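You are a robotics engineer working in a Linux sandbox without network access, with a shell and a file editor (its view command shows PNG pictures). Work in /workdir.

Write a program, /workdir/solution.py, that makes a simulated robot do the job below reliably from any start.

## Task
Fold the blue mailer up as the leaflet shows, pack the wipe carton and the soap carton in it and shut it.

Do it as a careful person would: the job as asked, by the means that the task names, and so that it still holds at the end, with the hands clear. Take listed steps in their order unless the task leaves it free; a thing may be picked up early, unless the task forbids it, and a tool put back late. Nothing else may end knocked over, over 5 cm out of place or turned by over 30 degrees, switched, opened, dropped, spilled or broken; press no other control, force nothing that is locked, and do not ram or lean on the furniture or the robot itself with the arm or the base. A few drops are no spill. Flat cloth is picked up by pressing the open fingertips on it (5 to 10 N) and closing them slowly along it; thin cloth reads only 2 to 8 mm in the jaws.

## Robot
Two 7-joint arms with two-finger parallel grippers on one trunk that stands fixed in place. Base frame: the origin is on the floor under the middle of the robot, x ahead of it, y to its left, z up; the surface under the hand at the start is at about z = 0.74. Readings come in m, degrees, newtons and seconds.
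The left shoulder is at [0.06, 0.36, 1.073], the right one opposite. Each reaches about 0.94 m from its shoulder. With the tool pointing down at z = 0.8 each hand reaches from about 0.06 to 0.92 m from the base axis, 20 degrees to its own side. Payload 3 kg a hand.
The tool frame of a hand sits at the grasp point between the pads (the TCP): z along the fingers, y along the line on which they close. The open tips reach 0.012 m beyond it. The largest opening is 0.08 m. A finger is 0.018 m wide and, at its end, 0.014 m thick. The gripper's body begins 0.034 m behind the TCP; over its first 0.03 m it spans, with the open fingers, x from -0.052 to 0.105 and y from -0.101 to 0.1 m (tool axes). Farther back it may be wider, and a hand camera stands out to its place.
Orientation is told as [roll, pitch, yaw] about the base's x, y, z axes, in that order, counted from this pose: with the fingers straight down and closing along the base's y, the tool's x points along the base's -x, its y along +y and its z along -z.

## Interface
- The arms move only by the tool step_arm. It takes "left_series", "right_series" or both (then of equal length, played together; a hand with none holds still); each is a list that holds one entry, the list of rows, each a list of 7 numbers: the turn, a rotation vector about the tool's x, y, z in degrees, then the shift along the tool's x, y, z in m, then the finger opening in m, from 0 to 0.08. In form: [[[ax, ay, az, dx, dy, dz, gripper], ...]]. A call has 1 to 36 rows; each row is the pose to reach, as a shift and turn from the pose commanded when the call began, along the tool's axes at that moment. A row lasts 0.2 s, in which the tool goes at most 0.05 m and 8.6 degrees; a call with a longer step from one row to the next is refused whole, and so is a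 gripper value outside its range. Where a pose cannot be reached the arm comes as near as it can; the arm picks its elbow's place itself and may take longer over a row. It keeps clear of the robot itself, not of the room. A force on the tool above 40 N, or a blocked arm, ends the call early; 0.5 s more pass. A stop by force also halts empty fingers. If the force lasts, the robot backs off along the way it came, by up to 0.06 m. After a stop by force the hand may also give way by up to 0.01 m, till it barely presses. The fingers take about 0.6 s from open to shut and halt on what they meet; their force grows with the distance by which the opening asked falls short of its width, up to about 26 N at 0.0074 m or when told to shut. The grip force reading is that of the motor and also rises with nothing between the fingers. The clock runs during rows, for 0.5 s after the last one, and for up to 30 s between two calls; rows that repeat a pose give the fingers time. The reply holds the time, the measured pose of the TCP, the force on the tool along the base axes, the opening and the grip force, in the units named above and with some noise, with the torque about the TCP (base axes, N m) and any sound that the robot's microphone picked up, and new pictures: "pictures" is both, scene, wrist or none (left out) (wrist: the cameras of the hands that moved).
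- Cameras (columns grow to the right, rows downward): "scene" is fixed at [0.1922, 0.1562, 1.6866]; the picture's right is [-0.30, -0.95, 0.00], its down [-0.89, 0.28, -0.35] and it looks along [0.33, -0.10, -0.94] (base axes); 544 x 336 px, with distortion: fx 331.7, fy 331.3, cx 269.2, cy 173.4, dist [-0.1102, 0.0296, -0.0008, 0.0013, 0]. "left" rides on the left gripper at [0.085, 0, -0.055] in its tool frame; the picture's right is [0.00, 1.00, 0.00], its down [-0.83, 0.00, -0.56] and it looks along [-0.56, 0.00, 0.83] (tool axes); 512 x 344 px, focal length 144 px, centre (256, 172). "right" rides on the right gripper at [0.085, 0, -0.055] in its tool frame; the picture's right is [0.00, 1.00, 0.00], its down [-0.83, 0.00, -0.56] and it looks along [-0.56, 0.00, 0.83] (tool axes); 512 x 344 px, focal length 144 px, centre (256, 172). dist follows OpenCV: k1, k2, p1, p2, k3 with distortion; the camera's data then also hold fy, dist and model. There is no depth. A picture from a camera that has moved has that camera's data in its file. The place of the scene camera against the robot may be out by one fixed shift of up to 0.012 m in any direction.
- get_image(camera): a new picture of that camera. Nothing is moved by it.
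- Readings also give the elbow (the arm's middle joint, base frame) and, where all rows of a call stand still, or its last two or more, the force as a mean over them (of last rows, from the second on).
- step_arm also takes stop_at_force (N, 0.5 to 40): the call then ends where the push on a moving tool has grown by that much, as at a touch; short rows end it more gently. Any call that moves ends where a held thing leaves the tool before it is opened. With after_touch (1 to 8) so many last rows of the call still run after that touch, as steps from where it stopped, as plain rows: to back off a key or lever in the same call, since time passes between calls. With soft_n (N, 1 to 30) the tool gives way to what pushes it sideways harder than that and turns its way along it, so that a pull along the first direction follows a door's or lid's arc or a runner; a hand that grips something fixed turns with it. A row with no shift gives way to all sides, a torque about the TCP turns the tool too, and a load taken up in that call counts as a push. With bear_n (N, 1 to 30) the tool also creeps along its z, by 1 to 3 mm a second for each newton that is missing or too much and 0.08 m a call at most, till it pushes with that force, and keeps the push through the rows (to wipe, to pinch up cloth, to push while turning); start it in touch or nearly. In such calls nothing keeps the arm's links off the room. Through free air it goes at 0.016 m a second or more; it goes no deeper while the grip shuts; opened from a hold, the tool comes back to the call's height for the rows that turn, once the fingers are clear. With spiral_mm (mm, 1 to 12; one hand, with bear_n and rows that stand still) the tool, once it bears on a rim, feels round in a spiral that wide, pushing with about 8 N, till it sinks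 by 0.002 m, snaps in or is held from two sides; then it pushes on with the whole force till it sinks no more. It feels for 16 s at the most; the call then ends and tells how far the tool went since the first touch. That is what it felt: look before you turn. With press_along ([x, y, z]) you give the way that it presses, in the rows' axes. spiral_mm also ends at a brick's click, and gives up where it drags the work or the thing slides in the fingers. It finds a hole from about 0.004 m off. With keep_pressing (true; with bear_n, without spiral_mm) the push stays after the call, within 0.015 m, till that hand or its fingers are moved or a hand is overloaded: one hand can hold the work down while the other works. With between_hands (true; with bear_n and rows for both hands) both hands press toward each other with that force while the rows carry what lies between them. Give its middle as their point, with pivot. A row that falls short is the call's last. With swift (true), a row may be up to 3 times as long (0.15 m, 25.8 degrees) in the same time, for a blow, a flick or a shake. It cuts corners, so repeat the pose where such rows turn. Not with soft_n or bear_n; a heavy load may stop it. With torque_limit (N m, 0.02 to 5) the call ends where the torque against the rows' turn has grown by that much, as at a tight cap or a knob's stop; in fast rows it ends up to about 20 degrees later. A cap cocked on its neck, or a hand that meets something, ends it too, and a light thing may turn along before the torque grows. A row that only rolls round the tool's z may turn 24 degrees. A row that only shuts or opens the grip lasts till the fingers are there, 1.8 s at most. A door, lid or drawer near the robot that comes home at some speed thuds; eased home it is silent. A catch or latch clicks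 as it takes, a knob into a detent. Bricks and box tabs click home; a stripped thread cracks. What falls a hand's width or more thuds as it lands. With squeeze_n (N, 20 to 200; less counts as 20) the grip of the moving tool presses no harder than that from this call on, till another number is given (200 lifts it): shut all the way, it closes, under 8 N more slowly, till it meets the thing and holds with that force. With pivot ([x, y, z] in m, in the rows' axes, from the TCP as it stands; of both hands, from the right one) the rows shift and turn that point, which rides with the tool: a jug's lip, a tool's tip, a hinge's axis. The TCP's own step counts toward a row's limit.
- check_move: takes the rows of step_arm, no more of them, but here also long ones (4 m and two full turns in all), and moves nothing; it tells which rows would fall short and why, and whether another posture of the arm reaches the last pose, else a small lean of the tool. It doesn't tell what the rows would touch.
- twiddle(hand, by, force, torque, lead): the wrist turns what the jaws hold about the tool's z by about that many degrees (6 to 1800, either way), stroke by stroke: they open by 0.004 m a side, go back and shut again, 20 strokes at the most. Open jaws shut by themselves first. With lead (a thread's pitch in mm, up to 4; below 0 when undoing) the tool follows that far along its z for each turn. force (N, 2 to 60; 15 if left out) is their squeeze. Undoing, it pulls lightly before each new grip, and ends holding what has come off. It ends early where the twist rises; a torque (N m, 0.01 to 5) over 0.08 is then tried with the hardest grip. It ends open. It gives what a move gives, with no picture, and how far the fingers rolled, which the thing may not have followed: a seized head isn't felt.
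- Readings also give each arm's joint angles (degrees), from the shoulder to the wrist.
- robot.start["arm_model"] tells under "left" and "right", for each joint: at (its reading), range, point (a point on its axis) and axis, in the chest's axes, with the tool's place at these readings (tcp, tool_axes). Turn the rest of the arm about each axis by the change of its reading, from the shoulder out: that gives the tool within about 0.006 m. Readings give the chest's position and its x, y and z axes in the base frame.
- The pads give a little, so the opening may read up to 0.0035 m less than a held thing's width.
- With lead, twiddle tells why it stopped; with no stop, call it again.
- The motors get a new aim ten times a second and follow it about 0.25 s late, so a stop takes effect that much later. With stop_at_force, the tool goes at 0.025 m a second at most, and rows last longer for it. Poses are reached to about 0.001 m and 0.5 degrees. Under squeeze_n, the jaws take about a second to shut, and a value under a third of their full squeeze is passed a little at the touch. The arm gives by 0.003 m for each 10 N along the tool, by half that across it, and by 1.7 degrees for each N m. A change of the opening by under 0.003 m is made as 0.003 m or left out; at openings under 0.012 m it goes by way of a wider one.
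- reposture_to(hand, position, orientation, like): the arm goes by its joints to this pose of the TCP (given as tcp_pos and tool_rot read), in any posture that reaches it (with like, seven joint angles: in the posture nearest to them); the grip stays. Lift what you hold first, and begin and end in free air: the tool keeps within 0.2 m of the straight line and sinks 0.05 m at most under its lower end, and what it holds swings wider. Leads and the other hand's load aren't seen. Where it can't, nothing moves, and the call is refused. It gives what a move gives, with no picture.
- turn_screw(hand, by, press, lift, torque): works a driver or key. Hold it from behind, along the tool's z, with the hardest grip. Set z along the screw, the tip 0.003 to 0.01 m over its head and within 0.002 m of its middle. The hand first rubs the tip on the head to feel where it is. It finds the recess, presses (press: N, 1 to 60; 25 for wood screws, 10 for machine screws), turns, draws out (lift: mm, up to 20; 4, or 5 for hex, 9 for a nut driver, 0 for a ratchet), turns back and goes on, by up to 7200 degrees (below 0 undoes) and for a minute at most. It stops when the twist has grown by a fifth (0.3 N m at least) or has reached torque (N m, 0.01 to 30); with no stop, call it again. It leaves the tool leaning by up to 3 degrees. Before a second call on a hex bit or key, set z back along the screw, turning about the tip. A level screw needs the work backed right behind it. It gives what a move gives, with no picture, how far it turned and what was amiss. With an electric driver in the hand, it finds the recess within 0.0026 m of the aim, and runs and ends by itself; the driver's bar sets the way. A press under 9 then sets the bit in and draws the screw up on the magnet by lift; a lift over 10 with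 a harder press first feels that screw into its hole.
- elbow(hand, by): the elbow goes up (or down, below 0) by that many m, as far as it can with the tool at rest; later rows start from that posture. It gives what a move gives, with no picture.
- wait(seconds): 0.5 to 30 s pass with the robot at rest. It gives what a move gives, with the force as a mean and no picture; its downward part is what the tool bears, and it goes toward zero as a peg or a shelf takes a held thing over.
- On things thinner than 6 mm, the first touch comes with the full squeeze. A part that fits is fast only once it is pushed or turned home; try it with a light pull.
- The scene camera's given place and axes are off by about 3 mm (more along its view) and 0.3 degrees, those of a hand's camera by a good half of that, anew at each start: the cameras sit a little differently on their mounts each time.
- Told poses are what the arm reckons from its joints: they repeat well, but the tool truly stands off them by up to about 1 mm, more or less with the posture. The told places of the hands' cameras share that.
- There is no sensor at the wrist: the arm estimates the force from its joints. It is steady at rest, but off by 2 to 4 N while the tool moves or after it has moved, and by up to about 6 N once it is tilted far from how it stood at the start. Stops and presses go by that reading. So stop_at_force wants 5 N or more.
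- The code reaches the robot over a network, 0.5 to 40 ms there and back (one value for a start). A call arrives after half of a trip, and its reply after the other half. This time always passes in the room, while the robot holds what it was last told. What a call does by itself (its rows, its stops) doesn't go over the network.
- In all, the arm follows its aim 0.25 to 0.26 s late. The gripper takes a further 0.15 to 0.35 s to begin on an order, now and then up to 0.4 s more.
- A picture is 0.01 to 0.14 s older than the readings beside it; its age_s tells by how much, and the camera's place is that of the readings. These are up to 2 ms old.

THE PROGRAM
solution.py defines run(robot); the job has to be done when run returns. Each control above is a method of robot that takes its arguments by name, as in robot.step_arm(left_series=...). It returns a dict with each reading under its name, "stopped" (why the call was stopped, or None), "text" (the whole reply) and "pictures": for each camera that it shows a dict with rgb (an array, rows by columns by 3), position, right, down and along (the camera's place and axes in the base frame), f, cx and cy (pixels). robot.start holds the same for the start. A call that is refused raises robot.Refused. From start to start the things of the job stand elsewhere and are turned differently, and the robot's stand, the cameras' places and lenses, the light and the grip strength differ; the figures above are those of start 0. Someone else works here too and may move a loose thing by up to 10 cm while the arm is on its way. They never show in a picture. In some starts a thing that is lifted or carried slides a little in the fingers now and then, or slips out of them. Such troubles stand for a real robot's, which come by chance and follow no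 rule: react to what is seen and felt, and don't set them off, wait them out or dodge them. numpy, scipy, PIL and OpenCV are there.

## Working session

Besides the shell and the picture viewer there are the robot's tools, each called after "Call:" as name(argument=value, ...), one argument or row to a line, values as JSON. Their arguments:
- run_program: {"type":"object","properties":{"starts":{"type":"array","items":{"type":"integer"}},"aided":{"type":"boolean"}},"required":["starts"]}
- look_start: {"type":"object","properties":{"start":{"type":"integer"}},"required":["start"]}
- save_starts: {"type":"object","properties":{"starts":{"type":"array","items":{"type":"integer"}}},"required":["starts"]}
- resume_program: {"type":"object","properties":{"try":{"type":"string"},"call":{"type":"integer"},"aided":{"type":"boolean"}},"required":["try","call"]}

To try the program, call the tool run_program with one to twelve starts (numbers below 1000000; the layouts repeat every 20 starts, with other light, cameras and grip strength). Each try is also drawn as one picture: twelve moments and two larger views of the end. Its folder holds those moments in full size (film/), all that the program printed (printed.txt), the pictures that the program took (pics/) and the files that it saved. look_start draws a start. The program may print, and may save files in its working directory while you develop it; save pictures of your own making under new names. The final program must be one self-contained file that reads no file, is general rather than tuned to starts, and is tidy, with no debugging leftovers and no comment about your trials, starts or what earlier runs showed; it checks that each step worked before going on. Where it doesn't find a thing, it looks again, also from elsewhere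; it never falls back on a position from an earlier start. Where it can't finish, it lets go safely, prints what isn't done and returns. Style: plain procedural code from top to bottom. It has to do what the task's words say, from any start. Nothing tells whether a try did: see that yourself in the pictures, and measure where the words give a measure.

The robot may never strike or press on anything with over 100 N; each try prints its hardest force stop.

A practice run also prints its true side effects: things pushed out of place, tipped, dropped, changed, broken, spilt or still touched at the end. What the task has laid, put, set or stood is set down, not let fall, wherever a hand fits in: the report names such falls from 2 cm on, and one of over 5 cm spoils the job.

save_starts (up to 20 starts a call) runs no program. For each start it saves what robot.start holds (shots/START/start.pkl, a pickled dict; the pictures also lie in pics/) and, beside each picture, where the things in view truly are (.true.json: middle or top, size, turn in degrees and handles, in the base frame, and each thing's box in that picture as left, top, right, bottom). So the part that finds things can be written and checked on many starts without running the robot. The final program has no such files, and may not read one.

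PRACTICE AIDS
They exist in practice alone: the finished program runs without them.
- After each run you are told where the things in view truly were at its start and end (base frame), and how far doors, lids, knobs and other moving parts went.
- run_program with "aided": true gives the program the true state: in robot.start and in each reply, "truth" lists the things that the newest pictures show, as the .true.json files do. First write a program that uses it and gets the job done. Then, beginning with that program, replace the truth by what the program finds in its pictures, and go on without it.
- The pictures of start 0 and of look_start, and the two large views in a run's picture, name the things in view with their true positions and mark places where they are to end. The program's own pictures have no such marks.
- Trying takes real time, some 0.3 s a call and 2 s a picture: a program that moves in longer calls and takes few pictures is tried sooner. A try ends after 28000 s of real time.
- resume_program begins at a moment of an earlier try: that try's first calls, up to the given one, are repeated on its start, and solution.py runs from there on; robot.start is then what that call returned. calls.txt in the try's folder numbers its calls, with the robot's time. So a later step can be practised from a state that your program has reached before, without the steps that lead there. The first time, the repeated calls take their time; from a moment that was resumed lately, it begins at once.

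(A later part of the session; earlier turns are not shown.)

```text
truly, parts that move: blue mailer left front ear turns from 90 (shut) to 0 (open) degrees: -0 at the start, -12.1 to 143.7 on the way, 89.6 at the end; blue mailer front wall turns from 90 (shut) to 0 (open) degrees: 0 at the start, 0 to 142 on the way, 89.2 at the end; blue mailer left outer wall turns from 90 (shut) to 0 (open) degrees: 0 at the start, 0 to 90 on the way, 89.6 at the end; blue mailer left wall top turns from 90 (shut) to 0 (open) degrees: 0 at the start, -0.3 to 98.3 on the way, 89.2 at the end; blue mailer left inner wall turns from 90 (shut) to 0 (open) degrees: 0 at the start, 0 to 109.5 on the way, 90.1 at the end; blue mailer right lid wing turns from 90 (shut) to 0 (open) degrees: 0 at the start, 0 to 154.7 on the way, 89.9 at the end; blue mailer tuck flap turns from 90 (shut) to 0 (open) degrees: -0 at the start, -0.8 to 154.1 on the way, 89.9 at the end; blue mailer left back ear turns from 90 (shut) to 0 (open) degrees: 0 at the start, -1.2 to 143.4 on the way, 89.6 at the end
The mailer is folded, packed and shut.

start 413: the program ran to its end; ended at 798 s after 401 calls; force stops 0; side effects: none; picture: runs/079_start413/film.png
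truly, at the start (base frame, m): blue mailer middle [0.399, -0.024, 0.741], turned -105.0 degrees; wipe carton middle [0.624, 0.166, 0.749], turned 2.0 degrees; blue mailer inside top [0.403, -0.025, 0.743], turned -105.0 degrees; soap carton middle [0.621, -0.3, 0.749], turned -15.0 degrees; blue mailer right lid wing middle [0.555, -0.184, 0.741], turned to 0.0 degrees (shut 90.0, open 0.0); blue mailer right back ear middle [0.458, -0.173, 0.741], turned to 0.0 degrees (shut 90.0, open 0.0); blue mailer right inner wall middle [0.348, -0.222, 0.741], turned to 0.0 degrees (shut 90.0, open 0.0); blue mailer right wall top middle [0.356, -0.189, 0.741], turned to 0.0 degrees (shut 90.0, open 0.0); blue mailer lid middle [0.583, -0.072, 0.741], turned to -0.0 degrees (shut 90.0, open 0.0); blue mailer right outer wall middle [0.365, -0.155, 0.741], turned to 0.0 degrees (shut 90.0, open 0.0); blue mailer tuck flap middle [0.67, -0.095, 0.741], turned to -0.0 degrees (shut 90.0, open 0.0); blue mailer back wall middle [0.492, -0.049, 0.741], turned to -0.0 degrees (shut 90.0, open 0.0); blue mailer left lid wing middle [0.613, 0.039, 0.741], turned to 0.0 degrees (shut 90.0, open 0.0); blue mailer left back ear middle [0.523, 0.076, 0.741], turned to 0.0 degrees (shut 90.0, open 0.0); yellow t-shirt middle [0.521, 0.35, 0.772], its own corners (two of the hem, then the upper outer ends) [[0.442, 0.345, 0.741], [0.514, 0.354, 0.741], [0.57, 0.251, 0.741], [0.466, 0.426, 0.741]], the middle of its top edge [0.605, 0.327, 0.745], 20% lying open; mailer leaflet middle [0.837, -0.073, 0.873], turned -89.0 degrees
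truly, at the end (base frame, m): blue mailer left wall top middle [0.428, 0.103, 0.805], turned to 89.0 degrees (shut 90.0, open 0.0); blue mailer right wall top middle [0.427, -0.097, 0.805], turned to 88.5 degrees (shut 90.0, open 0.0); blue mailer left outer wall middle [0.428, 0.106, 0.773], turned to 89.6 degrees (shut 90.0, open 0.0); yellow t-shirt middle [0.521, 0.35, 0.771], its own corners (two of the hem, then the upper outer ends) [[0.442, 0.345, 0.741], [0.514, 0.353, 0.741], [0.57, 0.251, 0.741], [0.466, 0.426, 0.741]], the middle of its top edge [0.605, 0.327, 0.745], 20% lying open; blue mailer right outer wall middle [0.427, -0.101, 0.773], turned to 89.6 degrees (shut 90.0, open 0.0); blue mailer left inner wall middle [0.428, 0.099, 0.774], turned to 90.3 degrees (shut 90.0, open 0.0); blue mailer right inner wall middle [0.427, -0.094, 0.774], turned to 90.8 degrees (shut 90.0, open 0.0); blue mailer lid middle [0.428, 0.003, 0.802], turned to 90.8 degrees (shut 90.0, open 0.0); blue mailer front wall middle [0.363, 0.003, 0.773], turned to 89.2 degrees (shut 90.0, open 0.0); blue mailer back wall middle [0.491, 0.003, 0.773], turned to 91.2 degrees (shut 90.0, open 0.0); folded yellow t-shirt middle [0.548, 0.611, 0.771], turned -89.0 degrees; folded yellow t-shirt middle [0.558, 0.615, 0.75], turned -91.0 degrees
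truly, parts that move: blue mailer right lid wing turns from 90 (shut) to 0 (open) degrees: 0 at the start, 0 to 154 on the way, 89.6 at the end; blue mailer right back ear turns from 90 (shut) to 0 (open) degrees: 0 at the start, -1.3 to 143.1 on the way, 89.6 at the end; blue mailer right inner wall turns from 90 (shut) to 0 (open) degrees: 0 at the start, 0 to 110.3 on the way, 90.8 at the end; blue mailer right wall top turns from 90 (shut) to 0 (open) degrees: 0 at the start, -0.3 to 97.4 on the way, 88.5 at the end; blue mailer lid turns from 90 (shut) to 0 (open) degrees: -0 at the start, -3.5 to 90.8 on the way, 90.8 at the end; blue mailer right outer wall turns from 90 (shut) to 0 (open) degrees: 0 at the start, 0 to 90.5 on the way, 89.6 at the end; blue mailer tuck flap turns from 90 (shut) to 0 (open) degrees: -0 at the start, -0.8 to 154.6 on the way, 90.6 at the end; blue mailer back wall turns from 90 (shut) to 0 (open) degrees: -0 at the start, -0 to 91.2 on the way, 91.2 at the end
The mailer is folded, packed and shut.

start 414: the program ran to its end; ended at 740 s after 353 calls; force stops 0; side effects: none; picture: runs/079_start414/film.png
truly, at the start (base frame, m): blue mailer middle [0.52, 0.01, 0.741], turned -90.0 degrees; wipe carton middle [0.744, 0.233, 0.749], turned 77.0 degrees; blue mailer inside top [0.524, 0.01, 0.743], turned -90.0 degrees; soap carton middle [0.713, -0.208, 0.749], turned 64.0 degrees; blue mailer right inner wall middle [0.52, -0.194, 0.741], turned to 0.0 degrees (shut 90.0, open 0.0); yellow t-shirt middle [0.621, 0.449, 0.772], its own corners (two of the hem, then the upper outer ends) [[0.542, 0.445, 0.741], [0.614, 0.453, 0.741], [0.67, 0.351, 0.741], [0.566, 0.526, 0.741]], the middle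 of its top edge [0.705, 0.427, 0.745], 20% lying open; blue mailer left back ear middle [0.614, 0.139, 0.741], turned to 0.0 degrees (shut 90.0, open 0.0); blue mailer left inner wall middle [0.52, 0.214, 0.741], turned to 0.0 degrees (shut 90.0, open 0.0); blue mailer right wall top middle [0.52, -0.16, 0.741], turned to 0.0 degrees (shut 90.0, open 0.0); blue mailer left wall top middle [0.52, 0.18, 0.741], turned to 0.0 degrees (shut 90.0, open 0.0); blue mailer left lid wing middle [0.711, 0.126, 0.741], turned to 0.0 degrees (shut 90.0, open 0.0); blue mailer right outer wall middle [0.52, -0.125, 0.741], turned to 0.0 degrees (shut 90.0, open 0.0); blue mailer left outer wall middle [0.52, 0.145, 0.741], turned to 0.0 degrees (shut 90.0, open 0.0); blue mailer right back ear middle [0.614, -0.119, 0.741], turned to 0.0 degrees (shut 90.0, open 0.0); blue mailer right front ear middle [0.426, -0.119, 0.741], turned to -0.0 degrees (shut 90.0, open 0.0); blue mailer right lid wing middle [0.711, -0.106, 0.741], turned to 0.0 degrees (shut 90.0, open 0.0)
truly, at the end (base frame, m): blue mailer right wall top middle [0.435, -0.076, 0.805], turned to 86.9 degrees (shut 90.0, open 0.0); blue mailer left wall top middle [0.428, 0.124, 0.805], turned to 89.9 degrees (shut 90.0, open 0.0); blue mailer right outer wall middle [0.435, -0.08, 0.773], turned to 89.6 degrees (shut 90.0, open 0.0); blue mailer left outer wall middle [0.428, 0.127, 0.773], turned to 89.6 degrees (shut 90.0, open 0.0); blue mailer right lid wing middle [0.434, -0.068, 0.779], turned to 89.2 degrees (shut 90.0, open 0.0); blue mailer right inner wall middle [0.435, -0.073, 0.774], turned to 92.4 degrees (shut 90.0, open 0.0); blue mailer left inner wall middle [0.429, 0.12, 0.774], turned to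 89.5 degrees (shut 90.0, open 0.0); blue mailer lid middle [0.432, 0.024, 0.802], turned to 90.9 degrees (shut 90.0, open 0.0); blue mailer front wall middle [0.367, 0.022, 0.773], turned to 89.2 degrees (shut 90.0, open 0.0); blue mailer back wall middle [0.495, 0.026, 0.773], turned to 91.2 degrees (shut 90.0, open 0.0); yellow t-shirt middle [0.621, 0.449, 0.772], its own corners (two of the hem, then the upper outer ends) [[0.542, 0.445, 0.741], [0.614, 0.453, 0.741], [0.67, 0.351, 0.741], [0.566, 0.526, 0.741]], the middle of its top edge [0.705, 0.427, 0.745], 20% lying open
truly, parts that move: blue mailer right inner wall turns from 90 (shut) to 0 (open) degrees: 0 at the start, 0 to 112.3 on the way, 92.4 at the end; blue mailer left back ear turns from 90 (shut) to 0 (open) degrees: 0 at the start, -3.1 to 143.6 on the way, 89.6 at the end; blue mailer left inner wall turns from 90 (shut) to 0 (open) degrees: 0 at the start, 0 to 103.3 on the way, 89.5 at the end; blue mailer right wall top turns from 90 (shut) to 0 (open) degrees: 0 at the start, -0.4 to 89.7 on the way, 86.9 at the end; blue mailer left wall top turns from 90 (shut) to 0 (open) degrees: 0 at the start, -0.5 to 98 on the way, 89.9 at the end; blue mailer left lid wing turns from 90 (shut) to 0 (open) degrees: 0 at the start, 0 to 153.9 on the way, 89.4 at the end; blue mailer right outer wall turns from 90 (shut) to 0 (open) degrees: 0 at the start, 0 to 90.1 on the way, 89.6 at the end; blue mailer left outer wall turns from 90 (shut) to 0 (open) degrees: 0 at the start, 0 to 89.8 on the way, 89.6 at the end
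The mailer is folded, packed and shut.

start 415: the program ran to its end; ended at 793 s after 376 calls; force stops 0; side effects: none; picture: runs/079_start415/film.png
truly, at the start (base frame, m): blue mailer middle [0.521, 0.033, 0.741], turned -94.0 degrees; wipe carton middle [0.698, 0.233, 0.749], turned -3.0 degrees; blue mailer inside top [0.525, 0.033, 0.743], turned -94.0 degrees; soap carton middle [0.724, -0.223, 0.749], turned 115.0 degrees; blue mailer left inner wall middle [0.533, 0.237, 0.741], turned to 0.0 degrees (shut 90.0, open 0.0); blue mailer left wall top middle [0.531, 0.203, 0.741], turned to 0.0 degrees (shut 90.0, open 0.0); blue mailer left outer wall middle [0.529, 0.168, 0.741], turned to 0.0 degrees (shut 90.0, open 0.0); blue mailer left front ear middle [0.435, 0.167, 0.741], turned to -0.0 degrees (shut 90.0, open 0.0); blue mailer right back ear middle [0.607, -0.101, 0.741], turned to 0.0 degrees (shut 90.0, open 0.0); blue mailer left back ear middle [0.623, 0.156, 0.741], turned to 0.0 degrees (shut 90.0, open 0.0); blue mailer right inner wall middle [0.508, -0.171, 0.741], turned to 0.0 degrees (shut 90.0, open 0.0); blue mailer right lid wing middle [0.704, -0.094, 0.741], turned to 0.0 degrees (shut 90.0, open 0.0); blue mailer right wall top middle [0.51, -0.137, 0.741], turned to 0.0 degrees (shut 90.0, open 0.0); blue mailer right outer wall middle [0.512, -0.102, 0.741], turned to 0.0 degrees (shut 90.0, open 0.0); yellow t-shirt middle [0.621, 0.45, 0.772], its own corners (two of the hem, then the upper outer ends) [[0.542, 0.445, 0.741], [0.614, 0.454, 0.741], [0.67, 0.351, 0.741], [0.566, 0.526, 0.741]], the middle of its top edge [0.705, 0.427, 0.745], 20% lying open; blue mailer left lid wing middle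 [0.718, 0.136, 0.741], turned to 0.0 degrees (shut 90.0, open 0.0)
truly, at the end (base frame, m): blue mailer left wall top middle [0.431, 0.122, 0.805], turned to 89.5 degrees (shut 90.0, open 0.0); blue mailer right wall top middle [0.433, -0.078, 0.805], turned to 88.3 degrees (shut 90.0, open 0.0); blue mailer left outer wall middle [0.431, 0.125, 0.773], turned to 89.6 degrees (shut 90.0, open 0.0); blue mailer right outer wall middle [0.433, -0.082, 0.773], turned to 89.6 degrees (shut 90.0, open 0.0); blue mailer left inner wall middle [0.431, 0.118, 0.774], turned to 89.8 degrees (shut 90.0, open 0.0); blue mailer right inner wall middle [0.433, -0.074, 0.774], turned to 91.1 degrees (shut 90.0, open 0.0); blue mailer lid middle [0.432, 0.022, 0.802], turned to 90.9 degrees (shut 90.0, open 0.0); blue mailer front wall middle [0.368, 0.021, 0.773], turned to 89.2 degrees (shut 90.0, open 0.0); blue mailer back wall middle [0.495, 0.022, 0.773], turned to 91.2 degrees (shut 90.0, open 0.0); yellow t-shirt middle [0.621, 0.45, 0.772], its own corners (two of the hem, then the upper outer ends) [[0.542, 0.445, 0.741], [0.614, 0.454, 0.741], [0.67, 0.351, 0.741], [0.566, 0.526, 0.741]], the middle of its top edge [0.705, 0.427, 0.745], 20% lying open
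truly, parts that move: blue mailer left inner wall turns from 90 (shut) to 0 (open) degrees: 0 at the start, 0 to 108.8 on the way, 89.8 at the end; blue mailer left wall top turns from 90 (shut) to 0 (open) degrees: 0 at the start, -0.5 to 98.5 on the way, 89.5 at the end; blue mailer left outer wall turns from 90 (shut) to 0 (open) degrees: 0 at the start, 0 to 90.1 on the way, 89.6 at the end; blue mailer left front ear turns from 90 (shut) to 0 (open) degrees: -0 at the start, -14.3 to 143.4 on the way, 89.6 at the end; blue mailer right back ear turns from 90 (shut) to 0 (open) degrees: 0 at the start, -1.2 to 141.9 on the way, 89.6 at the end; blue mailer left back ear turns from 90 (shut) to 0 (open) degrees: 0 at the start, -3.1 to 143.6 on the way, 89.6 at the end; blue mailer right inner wall turns from 90 (shut) to 0 (open) degrees: 0 at the start, 0 to 109.6 on the way, 91.1 at the end; blue mailer right lid wing turns from 90 (shut) to 0 (open) degrees: 0 at the start, 0 to 153 on the way, 89.1 at the end
The mailer is folded, packed and shut.

start 416: the program ran to its end; ended at 856 s after 417 calls; force stops 1, the hardest at 40 N; side effects: none; picture: runs/079_start416/film.png
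truly, at the start (base frame, m): blue mailer middle [0.418, -0.028, 0.741], turned -97.0 degrees; wipe carton middle [0.588, 0.191, 0.749], turned 104.0 degrees; blue mailer inside top [0.422, -0.028, 0.743], turned -97.0 degrees; soap carton middle [0.556, -0.284, 0.749], turned -175.0 degrees; yellow t-shirt middle [0.521, 0.399, 0.772], its own corners (two of the hem, then the upper outer ends) [[0.442, 0.395, 0.741], [0.514, 0.403, 0.741], [0.57, 0.301, 0.741], [0.466, 0.476, 0.741]], the middle of its top edge [0.605, 0.377, 0.745], 20% lying open; blue mailer left lid wing middle [0.621, 0.063, 0.741], turned to 0.0 degrees (shut 90.0, open 0.0); blue mailer left back ear middle [0.527, 0.088, 0.741], turned to 0.0 degrees (shut 90.0, open 0.0); blue mailer right lid wing middle [0.593, -0.166, 0.741], turned to 0.0 degrees (shut 90.0, open 0.0); blue mailer left inner wall middle [0.443, 0.175, 0.741], turned to 0.0 degrees (shut 90.0, open 0.0); blue mailer right back ear middle [0.495, -0.167, 0.741], turned to 0.0 degrees (shut 90.0, open 0.0); blue mailer left wall top middle [0.439, 0.141, 0.741], turned to 0.0 degrees (shut 90.0, open 0.0); blue mailer right inner wall middle [0.392, -0.231, 0.741], turned to 0.0 degrees (shut 90.0, open 0.0); blue mailer left outer wall middle [0.434, 0.106, 0.741], turned to 0.0 degrees (shut 90.0, open 0.0); blue mailer right wall top middle [0.397, -0.197, 0.741], turned to 0.0 degrees (shut 90.0, open 0.0); blue mailer right outer wall middle [0.401, -0.162, 0.741], turned to 0.0 degrees (shut 90.0, open 0.0); blue mailer lid middle [0.606, -0.051, 0.741], turned to 0.0 degrees (shut 90.0, open 0.0)
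truly, at the end (base frame, m): blue mailer right wall top middle [0.435, -0.096, 0.805], turned to 88.3 degrees (shut 90.0, open 0.0); blue mailer left wall top middle [0.434, 0.104, 0.805], turned to 88.8 degrees (shut 90.0, open 0.0); blue mailer right outer wall middle [0.435, -0.099, 0.773], turned to 89.6 degrees (shut 90.0, open 0.0); blue mailer left outer wall middle [0.434, 0.108, 0.773], turned to 89.6 degrees (shut 90.0, open 0.0); blue mailer right inner wall middle [0.435, -0.092, 0.774], turned to 91.0 degrees (shut 90.0, open 0.0); blue mailer left inner wall middle [0.434, 0.101, 0.774], turned to 90.5 degrees (shut 90.0, open 0.0); blue mailer left lid wing middle [0.434, 0.096, 0.779], turned to 90.1 degrees (shut 90.0, open 0.0); yellow t-shirt middle [0.521, 0.399, 0.772], its own corners (two of the hem, then the upper outer ends) [[0.442, 0.395, 0.741], [0.514, 0.403, 0.741], [0.57, 0.301, 0.741], [0.466, 0.476, 0.741]], the middle of its top edge [0.605, 0.377, 0.745], 20% lying open; blue mailer lid middle [0.435, 0.004, 0.802], turned to 90.9 degrees (shut 90.0, open 0.0); blue mailer front wall middle [0.37, 0.004, 0.773], turned to 89.2 degrees (shut 90.0, open 0.0); folded yellow t-shirt middle [0.548, 0.66, 0.771], turned -89.0 degrees
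truly, parts that move: blue mailer left lid wing turns from 90 (shut) to 0 (open) degrees: 0 at the start, 0 to 155.1 on the way, 90.1 at the end; blue mailer left back ear turns from 90 (shut) to 0 (open) degrees: 0 at the start, -3.1 to 143.4 on the way, 89.6 at the end; blue mailer right lid wing turns from 90 (shut) to 0 (open) degrees: 0 at the start, 0 to 155.6 on the way, 90.6 at the end; blue mailer left inner wall turns from 90 (shut) to 0 (open) degrees: 0 at the start, 0 to 103.9 on the way, 90.5 at the end; blue mailer right back ear turns from 90 (shut) to 0 (open) degrees: 0 at the start, -1.3 to 143.9 on the way, 89.6 at the end; blue mailer left wall top turns from 90 (shut) to 0 (open) degrees: 0 at the start, -0.3 to 98.3 on the way, 88.8 at the end; blue mailer right inner wall turns from 90 (shut) to 0 (open) degrees: 0 at the start, 0 to 110.8 on the way, 91 at the end; blue mailer left outer wall turns from 90 (shut) to 0 (open) degrees: 0 at the start, 0 to 90.4 on the way, 89.6 at the end
The mailer is folded, packed and shut.

start 417: the program ran to its end; ended at 732 s after 356 calls; force stops 0; side effects: none; picture: runs/079_start417/film.png
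truly, at the start (base frame, m): blue mailer middle [0.458, 0.027, 0.741], turned -109.0 degrees; wipe carton middle [0.642, 0.2, 0.749], turned -64.0 degrees; blue mailer inside top [0.462, 0.026, 0.743], turned -109.0 degrees; soap carton middle [0.648, -0.261, 0.749], turned -12.0 degrees; blue mailer left inner wall middle [0.523, 0.221, 0.741], turned to 0.0 degrees (shut 90.0, open 0.0); blue mailer left wall top middle [0.512, 0.188, 0.741], turned to 0.0 degrees (shut 90.0, open 0.0); blue mailer left outer wall middle [0.501, 0.155, 0.741], turned to 0.0 degrees (shut 90.0, open 0.0); blue mailer left front ear middle [0.41, 0.179, 0.741], turned to -0.0 degrees (shut 90.0, open 0.0); yellow t-shirt middle [0.571, 0.399, 0.772], its own corners (two of the hem, then the upper outer ends) [[0.492, 0.395, 0.741], [0.564, 0.403, 0.741], [0.62, 0.301, 0.741], [0.516, 0.476, 0.741]], the middle of its top edge [0.655, 0.377, 0.745], 20% lying open; blue mailer right lid wing middle [0.602, -0.143, 0.741], turned to 0.0 degrees (shut 90.0, open 0.0); blue mailer right back ear middle [0.507, -0.125, 0.741], turned to 0.0 degrees (shut 90.0, open 0.0); blue mailer left back ear middle [0.588, 0.119, 0.741], turned to 0.0 degrees (shut 90.0, open 0.0); blue mailer right inner wall middle [0.393, -0.167, 0.741], turned to 0.0 degrees (shut 90.0, open 0.0); blue mailer right wall top middle [0.404, -0.134, 0.741], turned to 0.0 degrees (shut 90.0, open 0.0); blue mailer front wall middle [0.368, 0.057, 0.741], turned to 0.0 degrees (shut 90.0, open 0.0); blue mailer right outer wall middle [0.415, -0.101, 0.741], turned to 0.0 degrees (shut 90.0, open 0.0)
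truly, at the end (base frame, m): blue mailer right wall top middle [0.436, -0.104, 0.805], turned to 88.6 degrees (shut 90.0, open 0.0); blue mailer left wall top middle [0.435, 0.097, 0.805], turned to 89.8 degrees (shut 90.0, open 0.0); blue mailer right outer wall middle [0.436, -0.107, 0.773], turned to 89.6 degrees (shut 90.0, open 0.0); blue mailer left outer wall middle [0.435, 0.1, 0.773], turned to 89.6 degrees (shut 90.0, open 0.0); blue mailer right inner wall middle [0.436, -0.1, 0.774], turned to 90.7 degrees (shut 90.0, open 0.0); blue mailer left inner wall middle [0.435, 0.093, 0.774], turned to 89.6 degrees (shut 90.0, open 0.0); yellow t-shirt middle [0.571, 0.399, 0.772], its own corners (two of the hem, then the upper outer ends) [[0.492, 0.395, 0.741], [0.564, 0.403, 0.741], [0.62, 0.301, 0.741], [0.516, 0.476, 0.741]], the middle of its top edge [0.655, 0.377, 0.745], 20% lying open; blue mailer lid middle [0.436, -0.003, 0.803], turned to 90.4 degrees (shut 90.0, open 0.0); blue mailer front wall middle [0.371, -0.004, 0.773], turned to 89.2 degrees (shut 90.0, open 0.0); blue mailer back wall middle [0.499, -0.003, 0.773], turned to 91.2 degrees (shut 90.0, open 0.0)
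truly, parts that move: blue mailer left inner wall turns from 90 (shut) to 0 (open) degrees: 0 at the start, 0 to 101.9 on the way, 89.6 at the end; blue mailer left wall top turns from 90 (shut) to 0 (open) degrees: 0 at the start, -0.4 to 97.8 on the way, 89.8 at the end; blue mailer left outer wall turns from 90 (shut) to 0 (open) degrees: 0 at the start, 0 to 89.7 on the way, 89.6 at the end; blue mailer left front ear turns from 90 (shut) to 0 (open) degrees: -0 at the start, -13.2 to 143.7 on the way, 89.6 at the end; blue mailer right lid wing turns from 90 (shut) to 0 (open) degrees: 0 at the start, 0 to 154.7 on the way, 89.9 at the end; blue mailer right back ear turns from 90 (shut) to 0 (open) degrees: 0 at the start, -1.1 to 145.1 on the way, 89.6 at the end; blue mailer left back ear turns from 90 (shut) to 0 (open) degrees: 0 at the start, -3.1 to 142.6 on the way, 89.6 at the end; blue mailer right inner wall turns from 90 (shut) to 0 (open) degrees: 0 at the start, 0 to 106.1 on the way, 90.7 at the end
The mailer is folded, packed and shut.

start 418: the program ran to its end; ended at 541 s after 251 calls; force stops 0; side effects: none; picture: runs/079_start418/film.png
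truly, at the start (base frame, m): blue mailer middle [0.419, 0.086, 0.741], turned -104.0 degrees; wipe carton middle [0.641, 0.312, 0.749], turned 44.0 degrees; blue mailer inside top [0.423, 0.085, 0.743], turned -104.0 degrees; soap carton middle [0.57, -0.183, 0.749], turned 164.0 degrees; blue mailer left inner wall middle [0.468, 0.284, 0.741], turned to 0.0 degrees (shut 90.0, open 0.0); blue mailer left wall top middle [0.46, 0.251, 0.741], turned to 0.0 degrees (shut 90.0, open 0.0); yellow t-shirt middle [0.521, 0.499, 0.772], its own corners (two of the hem, then the upper outer ends) [[0.442, 0.495, 0.741], [0.514, 0.503, 0.741], [0.57, 0.401, 0.741], [0.466, 0.576, 0.741]], the middle of its top edge [0.605, 0.477, 0.745], 20% lying open; blue mailer left outer wall middle [0.451, 0.217, 0.741], turned to 0.0 degrees (shut 90.0, open 0.0); blue mailer left front ear middle [0.358, 0.233, 0.741], turned to -0.0 degrees (shut 90.0, open 0.0); blue mailer left back ear middle [0.541, 0.188, 0.741], turned to 0.0 degrees (shut 90.0, open 0.0); blue mailer right lid wing middle [0.577, -0.072, 0.742], turned to 0.0 degrees (shut 90.0, open 0.0); mailer leaflet middle [0.839, 0.063, 0.873], turned -91.0 degrees; blue mailer tuck flap middle [0.691, 0.019, 0.742], turned to -0.0 degrees (shut 90.0, open 0.0); blue mailer left lid wing middle [0.632, 0.152, 0.742], turned to 0.0 degrees (shut 90.0, open 0.0); blue mailer lid middle [0.603, 0.04, 0.742], turned to 0.0 degrees (shut 90.0, open 0.0); blue mailer right back ear middle [0.48, -0.062, 0.741], turned to 0.0 degrees (shut 90.0, open 0.0)
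truly, at the end (base frame, m): blue mailer middle [0.256, 0.0, 0.741], turned -103.0 degrees; wipe carton middle [0.641, 0.312, 0.749], turned 44.0 degrees; blue mailer inside top [0.26, -0.001, 0.743], turned -103.0 degrees; soap carton middle [0.663, -0.176, 0.749], turned 166.0 degrees; blue mailer left lid wing middle [0.327, 0.102, 0.866], turned to 1.4 degrees (shut 90.0, open 0.0); blue mailer right lid wing middle [0.275, -0.123, 0.866], turned to 1.2 degrees (shut 90.0, open 0.0); blue mailer left inner wall middle [0.302, 0.199, 0.742], turned to 0.1 degrees (shut 90.0, open 0.0); blue mailer left wall top middle [0.295, 0.166, 0.742], turned to -0.1 degrees (shut 90.0, open 0.0); blue mailer left back ear middle [0.314, 0.094, 0.771], turned to 81.1 degrees (shut 90.0, open 0.0); blue mailer left outer wall middle [0.287, 0.132, 0.742], turned to 0.0 degrees (shut 90.0, open 0.0); blue mailer right wall top middle [0.233, -0.097, 0.805], turned to 88.3 degrees (shut 90.0, open 0.0); blue mailer left front ear middle [0.244, 0.11, 0.773], turned to 81.3 degrees (shut 90.0, open 0.0); blue mailer lid middle [0.302, -0.011, 0.865], turned to 12.9 degrees (shut 90.0, open 0.0); blue mailer right outer wall middle [0.232, -0.1, 0.773], turned to 89.6 degrees (shut 90.0, open 0.0); blue mailer right inner wall middle [0.234, -0.093, 0.774], turned to 91.1 degrees (shut 90.0, open 0.0); blue mailer tuck flap middle [0.28, -0.005, 0.952], turned to 1.1 degrees (shut 90.0, open 0.0)
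truly, parts that move: blue mailer left inner wall turns from 90 (shut) to 0 (open) degrees: 0 at the start, 0 to 0.3 on the way, 0.1 at the end; blue mailer left wall top turns from 90 (shut) to 0 (open) degrees: 0 at the start, -0.3 to 0 on the way, -0.1 at the end; blue mailer left outer wall turns from 90 (shut) to 0 (open) degrees: 0 at the start, 0 to 0.9 on the way, 0 at the end; blue mailer left front ear turns from 90 (shut) to 0 (open) degrees: -0 at the start, -14.9 to 143.7 on the way, 81.3 at the end; blue mailer left back ear turns from 90 (shut) to 0 (open) degrees: 0 at the start, -1.2 to 143.2 on the way, 81.1 at the end; blue mailer right lid wing turns from 90 (shut) to 0 (open) degrees: 0 at the start, 0 to 11.5 on the way, 1.2 at the end; blue mailer tuck flap turns from 90 (shut) to 0 (open) degrees: -0 at the start, -0.5 to 2.7 on the way, 1.1 at the end; blue mailer left lid wing turns from 90 (shut) to 0 (open) degrees: 0 at the start, 0 to 4.2 on the way, 1.4 at the end
Trying to roll the left wall: the mailer has moved
Trying to roll the left wall: the left arm does not get there
Trying to roll the left wall: the mailer has moved
Trying to roll the left wall: the arms have no room for it
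Trying to roll the left wall: the arms have no room for it
Stopped: it did not work in five tries. Not done: roll the left wall, pack the wipe carton, pack the soap carton, bend the tuck flap, bend the left wing, bend the right wing, shut the lid.

start 419: the program ran to its end; ended at 733 s after 349 calls; force stops 0; side effects: none; picture: runs/079_start419/film.png
truly, at the start (base frame, m): blue mailer middle [0.449, 0.003, 0.741], turned -109.0 degrees; wipe carton middle [0.65, 0.205, 0.749], turned 92.0 degrees; blue mailer inside top [0.453, 0.001, 0.743], turned -109.0 degrees; soap carton middle [0.677, -0.283, 0.749], turned -10.0 degrees; blue mailer left back ear middle [0.58, 0.093, 0.741], turned to 0.0 degrees (shut 90.0, open 0.0); blue mailer right inner wall middle [0.381, -0.19, 0.741], turned to 0.0 degrees (shut 90.0, open 0.0); blue mailer left inner wall middle [0.517, 0.195, 0.741], turned to 0.0 degrees (shut 90.0, open 0.0); blue mailer right wall top middle [0.392, -0.158, 0.741], turned to 0.0 degrees (shut 90.0, open 0.0); blue mailer left wall top middle [0.505, 0.163, 0.741], turned to 0.0 degrees (shut 90.0, open 0.0); blue mailer right back ear middle [0.495, -0.15, 0.741], turned to 0.0 degrees (shut 90.0, open 0.0); blue mailer left outer wall middle [0.494, 0.13, 0.741], turned to 0.0 degrees (shut 90.0, open 0.0); blue mailer right outer wall middle [0.404, -0.125, 0.741], turned to 0.0 degrees (shut 90.0, open 0.0); blue mailer left lid wing middle [0.667, 0.048, 0.741], turned to 0.0 degrees (shut 90.0, open 0.0); blue mailer right lid wing middle [0.59, -0.17, 0.741], turned to 0.0 degrees (shut 90.0, open 0.0); yellow t-shirt middle [0.571, 0.4, 0.772], its own corners (two of the hem, then the upper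 outer ends) [[0.492, 0.395, 0.741], [0.564, 0.404, 0.741], [0.62, 0.301, 0.741], [0.516, 0.476, 0.741]], the middle of its top edge [0.655, 0.377, 0.745], 20% lying open; blue mailer right front ear middle [0.317, -0.087, 0.741], turned to -0.0 degrees (shut 90.0, open 0.0)
truly, at the end (base frame, m): blue mailer left wall top middle [0.435, 0.104, 0.805], turned to 89.2 degrees (shut 90.0, open 0.0); blue mailer right wall top middle [0.431, -0.097, 0.805], turned to 87.0 degrees (shut 90.0, open 0.0); blue mailer left outer wall middle [0.435, 0.107, 0.773], turned to 89.6 degrees (shut 90.0, open 0.0); blue mailer right outer wall middle [0.431, -0.1, 0.773], turned to 89.6 degrees (shut 90.0, open 0.0); blue mailer left inner wall middle [0.435, 0.1, 0.774], turned to 90.1 degrees (shut 90.0, open 0.0); blue mailer right inner wall middle [0.431, -0.093, 0.774], turned to 92.4 degrees (shut 90.0, open 0.0); yellow t-shirt middle [0.571, 0.4, 0.772], its own corners (two of the hem, then the upper outer ends) [[0.492, 0.395, 0.741], [0.564, 0.404, 0.741], [0.62, 0.301, 0.741], [0.516, 0.476, 0.741]], the middle of its top edge [0.655, 0.377, 0.745], 20% lying open; blue mailer lid middle [0.433, 0.003, 0.802], turned to 90.8 degrees (shut 90.0, open 0.0); blue mailer front wall middle [0.369, 0.005, 0.773], turned to 89.3 degrees (shut 90.0, open 0.0)
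truly, parts that move: blue mailer left back ear turns from 90 (shut) to 0 (open) degrees: 0 at the start, -2.9 to 143.3 on the way, 89.6 at the end; blue mailer right inner wall turns from 90 (shut) to 0 (open) degrees: 0 at the start, 0 to 111.7 on the way, 92.4 at the end; blue mailer left inner wall turns from 90 (shut) to 0 (open) degrees: 0 at the start, 0 to 106.4 on the way, 90.1 at the end; blue mailer right wall top turns from 90 (shut) to 0 (open) degrees: 0 at the start, -0.3 to 90.5 on the way, 87 at the end; blue mailer left wall top turns from 90 (shut) to 0 (open) degrees: 0 at the start, -0.3 to 98.4 on the way, 89.2 at the end; blue mailer right back ear turns from 90 (shut) to 0 (open) degrees: 0 at the start, -1.2 to 142.9 on the way, 89.6 at the end; blue mailer left outer wall turns from 90 (shut) to 0 (open) degrees: 0 at the start, 0 to 89.9 on the way, 89.6 at the end; blue mailer right outer wall turns from 90 (shut) to 0 (open) degrees: 0 at the start, 0 to 90 on the way, 89.6 at the end
The mailer is folded, packed and shut.
```

View /workdir/runs/079_start418/film.png

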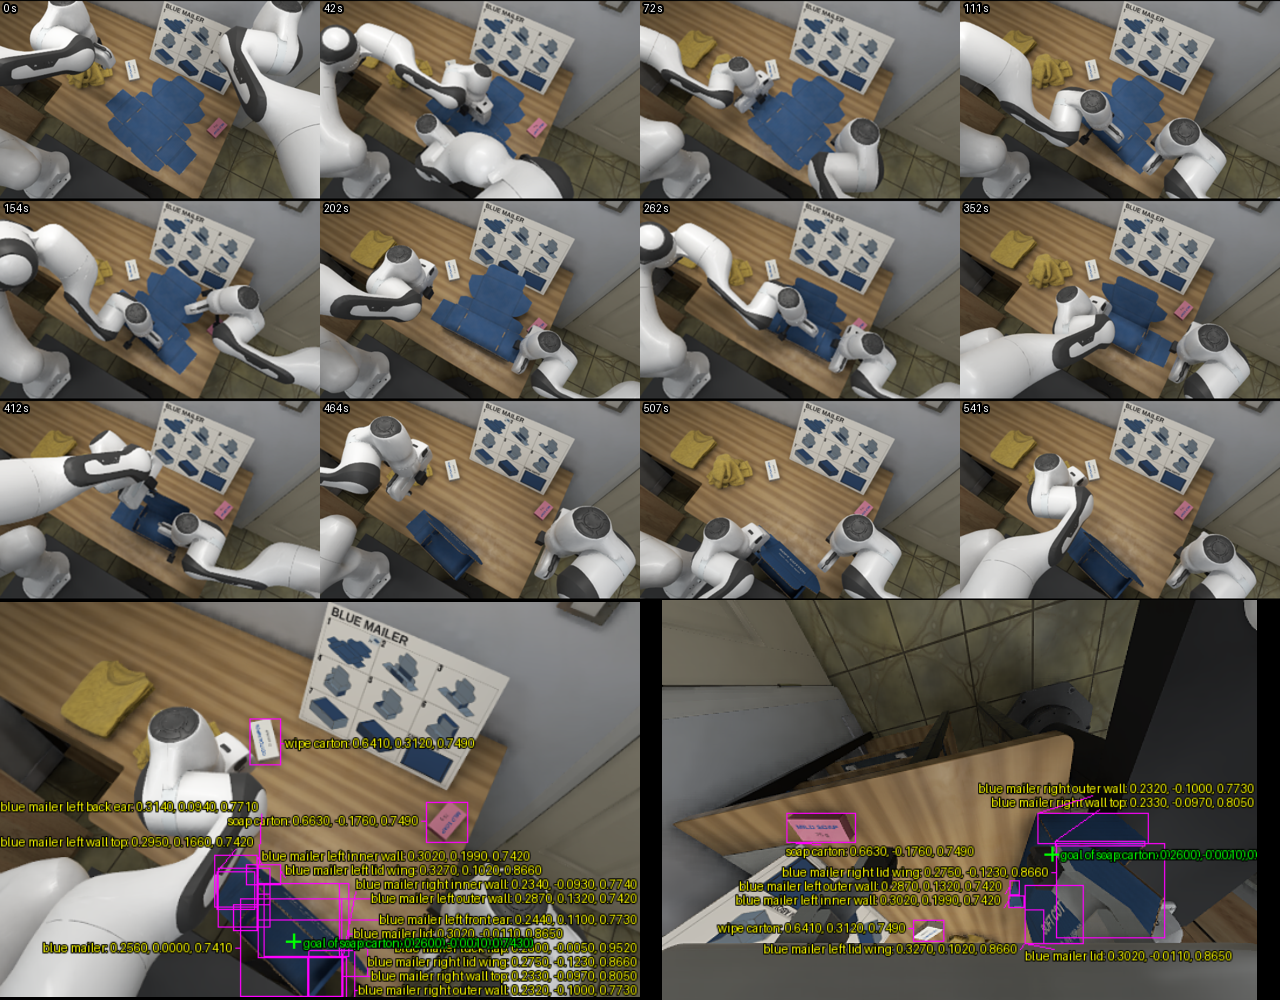

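```bash
cd /workdir && sed -n '190,260p' runs/079_start418/calls.txt | cut -c1-160 | paste - - - ; ls runs/079_start418/pics/*.png | tail -48 | xargs -n1 basename | paste -sd' '; cat dev.py; cat runs/079_start418/pics/$(ls runs/079_start418/pics | grep json | tail -1)
```

```text
190 429.2 s step_arm	191 429.2 s get_image	192 429.2 s get_image
193 429.3 s get_image	194 435.9 s step_arm	195 444.7 s reposture_to
196 446.0 s step_arm	197 447.8 s step_arm	198 447.8 s get_image
199 447.8 s get_image	200 450.2 s step_arm	201 451.8 s step_arm
202 454.5 s step_arm	203 455.6 s step_arm	204 455.6 s get_image
205 455.7 s get_image	206 455.7 s get_image	207 463.9 s step_arm
208 463.9 s get_image	209 463.9 s get_image	210 464.0 s get_image
211 473.5 s step_arm	212 473.5 s get_image	213 473.5 s get_image
214 477.0 s step_arm	215 481.7 s reposture_to	216 483.0 s step_arm
217 485.8 s step_arm	218 486.9 s step_arm	219 489.4 s step_arm
220 491.0 s step_arm	221 492.1 s step_arm	222 492.1 s get_image
223 492.2 s get_image	224 492.2 s get_image	225 500.5 s step_arm
226 503.0 s reposture_to	227 504.3 s step_arm	228 506.7 s step_arm
229 506.8 s get_image	230 506.8 s get_image	231 509.0 s step_arm
232 512.2 s step_arm	233 513.7 s step_arm	234 514.8 s step_arm
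235 514.8 s get_image	236 514.9 s get_image	237 514.9 s get_image
238 523.9 s step_arm	239 525.9 s step_arm	240 527.8 s step_arm
241 528.9 s step_arm	242 528.9 s get_image	243 529.0 s get_image
244 529.0 s get_image	245 536.6 s step_arm	246 538.1 s step_arm
247 539.7 s step_arm	248 541.0 s step_arm	249 541.0 s get_image
250 541.0 s get_image	251 541.1 s get_image	
124_left.png 125_scene.png 133_left.png 134_right.png 135_scene.png 140_left.png 141_scene.png 145_left.png 146_scene.png 156_left.png 157_right.png 158_scene.png 163_right.png 164_scene.png 168_right.png 169_scene.png 178_left.png 179_right.png 180_scene.png 185_right.png 186_scene.png 221_left.png 222_right.png 223_scene.png 228_left.png 229_scene.png 234_left.png 235_right.png 236_scene.png 238_left.png 239_right.png 240_scene.png 242_left.png 243_right.png 253_left.png 254_right.png 255_scene.png 260_right.png 261_scene.png 266_left.png 267_right.png 268_scene.png 273_left.png 274_right.png 275_scene.png 280_left.png 281_right.png 282_scene.png


# ---------------- development aids
import pickle, sys, time
np.set_printoptions(precision=1, suppress=True, linewidth=200)
TR = {}; LOG = []; N = [0]; STATES = {}; RESUME = None; UNTIL = 99; FAKE = False
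SHORT={'front':'fw','back':'bw','lid':'l','tuck':'tf'}
for m,n in (('+','l'),('-','r')):
    for a,b in (('front ear','fe'),('back ear','be'),('outer','ow'),('top','wt'),('inner','iw'),('wing','lw')): SHORT[a+m]=n+b
def note(r):
    for t in r.get('truth', []):
        n = t['name']
        if 'now' in t: TR[''.join(w[0] for w in n.split()[2:])] = t['now']
        else: TR[n] = t
class Spy:
    def __init__(s, robot): s.r = robot; s.start = robot.start; s.Refused = robot.Refused
    def __getattr__(s, name):
        def call(**k):
            N[0] += 1
            r = getattr(s.r, name)(**k); note(r)
            f = sys._getframe(1); w = []
            while f and f.f_code.co_name != 'carry_out': w.append(f.f_code.co_name + ':%d' % f.f_lineno); f = f.f_back
            if name != 'get_image':
                if TR and any(x.startswith('shut_lid') for x in w): note(s.r.get_image(camera='left')); N[0] += 1
                LOG.append(dict(n=N[0], name=name, k=k, w=w, r={k: v for k, v in r.items() if k != 'pictures'}, c={h: S[h] for h in HANDS}, o=S['origin'], a=S['axes'], tr=dict(TR)))
                extra = [l for l in r['text'].splitlines() if not l.startswith(('t:', 'left_', 'right_', 'chest', 'left joints', 'right joints', 'pictures', 'stops so', 'truth'))]
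                if extra and extra != ['heard: click, click']: print(' !%d' % N[0], ' '.join(extra).replace('(the readings are from after the stop)','').replace('the force on the tool passed its limit','F').replace('; the commanded pose is now the measured one','')[:130])
            return r
        return call
_look, _carry, _run, _find = look, carry_out, run, find_mailer
NOTES = []; _slid = slid_by
def slid_by(name, hand):
    r = _slid(name, hand); print('slid', r, end=' '); return r
def look(hoped=None):
    _look(hoped); o = []
    if 'blue mailer' in TR:
        t = TR['blue mailer']; o += ['e', np.r_[S['origin'][:2], S['heading']] - [*(1000*np.array(t['centre'][:2])), t['yaw']+90]]
    NOTES.append(' '.join(map(str, ['  ', N[0], np.round(np.r_[S['origin'][:2], S['heading']]).astype(int), *o, *['%s %.0f/%.0f' % (SHORT[k], S['seen'][k], TR.get(SHORT[k], np.nan)) for k in hoped or {} if k in S['seen']], 'q%.2f' % fit_mailer(S['views'], S['seen'])[2], 'c%d' % len(S['cartons'])])))
def carry_out(what, *a):
    i = [s[0] for s in ALL].index(what)
    STATES[i] = dict(call=N[0], step=i, box=[*map(float, S['origin'][:2]), float(S['heading'])], angles=S['angles'], errors={k: v.tolist() for k, v in S['errors'].items()})
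    if i >= UNTIL: raise SystemError
    NOTES.append('%d %s @%d t%.0f' % (i, what.replace(' the', ''), N[0], S['last']['t']))
    if FAKE and i in FAKE:
        d = np.random.default_rng(i + N[0]); b = d.uniform(0, 6.28); r = d.uniform(30, 100)
        set_box(*(S['origin'][:2] + r * np.array([np.cos(b), np.sin(b)])), S['heading'] + d.uniform(-12, 12)); print(i, '%.0f@%.0f' % (r, np.degrees(b)), end=' ')
    _carry(what, *a)
def find_mailer():
    if not RESUME: return _find()
    N[0] = RESUME['call']; S['angles'] = RESUME['angles']; S['errors'] = {k: np.array(v) for k, v in RESUME['errors'].items()}; set_box(*RESUME['box'])
    look(); S['table views'] = S['views']
ALL = list(STEPS); PROVOKE = True; _dwell = dwell
def dwell(p, t):
    if PROVOKE and sys._getframe(1).f_code.co_name == 'shut_lid' and not S['failures'] and STATES[13]['call'] % 4 == 1:
        print('pressing hard'); return _dwell([(p[0][0] - [0, 0, 6], *p[0][1:])], t)
    return _dwell(p, t)
_between = between
def between(k):
    if PROVOKE and k[-1] == LID[-1] and not S['failures'] and STATES[13]['call'] % 2 == 0: raise Trouble('provoked')
    return _between(k)
def run(robot):
    robot.start.setdefault('arm_model', {'left': {'at': [9.05, 0.97, 6.12, 127.7, -0.14, 51.32, 15.28], 'range': [[-164.0, 164.0], [-99.0, 99.0], [-164.0, 164.0], [6.0, 174.0], [-164.0, 164.0], [-33.0, 179.0], [-209.0, 119.0]], 'point': [[0.06, 0.36, 0.0], [0.06, 0.36, 0.0], [0.0653, 0.3592, 0.316], [0.1449, 0.3376, 0.3146], [0.484, 0.2453, 0.1391], [0.484, 0.2453, 0.1391], [0.5689, 0.2222, 0.0321]], 'axis': [[0.0, 0.0, -1.0], [0.1573, 0.9875, 0.0], [-0.0168, 0.0027, -0.9999], [0.2616, 0.9652, -0.0018], [-0.7533, 0.2054, 0.6247], [0.2631, 0.9648, 0.0001], [-0.0003, 0.0, 1.0]], 'slides': [False, False, False, False, False, False,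 False], 'tcp': [0.5689, 0.2222, -0.0679], 'tool_axes': [[-1.0, -0.0005, -0.0003], [-0.0005, 1.0, 0.0], [0.0003, 0.0, -1.0]]}, 'right': {'at': [5.62, -0.67, 4.88, 119.41, 0.06, 61.19, 10.48], 'range': [[-164.0, 164.0], [-99.0, 99.0], [-164.0, 164.0], [6.0, 174.0], [-164.0, 164.0], [-33.0, 179.0], [-209.0, 119.0]], 'point': [[0.06, -0.36, 0.0], [0.06, -0.36, 0.0], [0.0563, -0.3604, 0.316], [0.1374, -0.3453, 0.3169], [0.5075, -0.2768, 0.2046], [0.5075, -0.2768, 0.2046], [0.5941, -0.2608, 0.0977]], 'axis': [[0.0, 0.0, 1.0], [-0.098, 0.9952, 0.0], [-0.0116, -0.0011, 0.9999], [-0.1823, 0.9832, -0.001], [0.8621, 0.1594, -0.481], [-0.1818, 0.9833, -0.0001], [0.001, 0.0001, -1.0]], 'slides': [False, False, False, False, False, False, False], 'tcp': [0.5943, -0.2608, -0.0023], 'tool_axes': [[-1.0, 0.0001, -0.001], [0.0, 1.0, 0.0001], [0.001, 0.0001, -1.0]]}})
    if RESUME: del STEPS[:RESUME['step']]
    note(robot.start)
    try: _run(Spy(robot)); l = TR.get('l'); S['robot'].wait(seconds=30); photo('scene'); print('lid', l, TR.get('l'))
    except SystemError: pass
    finally: pickle.dump((LOG, STATES), open('log.pkl', 'wb')); open('notes.txt', 'w').write('\n'.join(NOTES))
{"position": [0.2113, -0.077, 1.6757], "right": [0.4872, -0.8733, 0.0], "down": [-0.8037, -0.4483, -0.3912], "along": [0.3417, 0.1906, -0.9203], "f": 360.6, "cx": 269.2, "cy": 173.4, "fy": 360.1, "dist": [-0.1102, 0.0296, -0.0008, 0.0013, 0], "model": "radial", "age_s": 0.026}
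```

```bash
cd /workdir && cat > mont.py <<'EOF'
import sys, glob, cv2, numpy as np
run, cols = sys.argv[1], int(sys.argv[2])
ims = []
for n in sys.argv[3:]:
    f = glob.glob(f'runs/{run}/pics/{int(n):03d}_*.png')[0]
    im = cv2.resize(cv2.imread(f), (512, 330)); cv2.putText(im, f.split('/')[-1], (5, 20), 0, 0.6, (0, 255, 255), 2); ims.append(im)
while len(ims) % cols: ims.append(np.zeros_like(ims[0]))
cv2.imwrite('v/m.png', np.vstack([np.hstack(ims[k:k + cols]) for k in range(0, len(ims), cols)]))
EOF
python3 mont.py 079_start418 3 223 229 236 240 255 261 268 275 282; ls runs/079_start418/pics/*scene.png | xargs -n1 basename | paste -sd' '
```

```text
000_scene.png 005_scene.png 012_scene.png 018_scene.png 040_scene.png 043_scene.png 049_scene.png 061_scene.png 068_scene.png 074_scene.png 096_scene.png 103_scene.png 113_scene.png 120_scene.png 125_scene.png 135_scene.png 141_scene.png 146_scene.png 158_scene.png 164_scene.png 169_scene.png 180_scene.png 186_scene.png 223_scene.png 229_scene.png 236_scene.png 240_scene.png 255_scene.png 261_scene.png 268_scene.png 275_scene.png 282_scene.png
```

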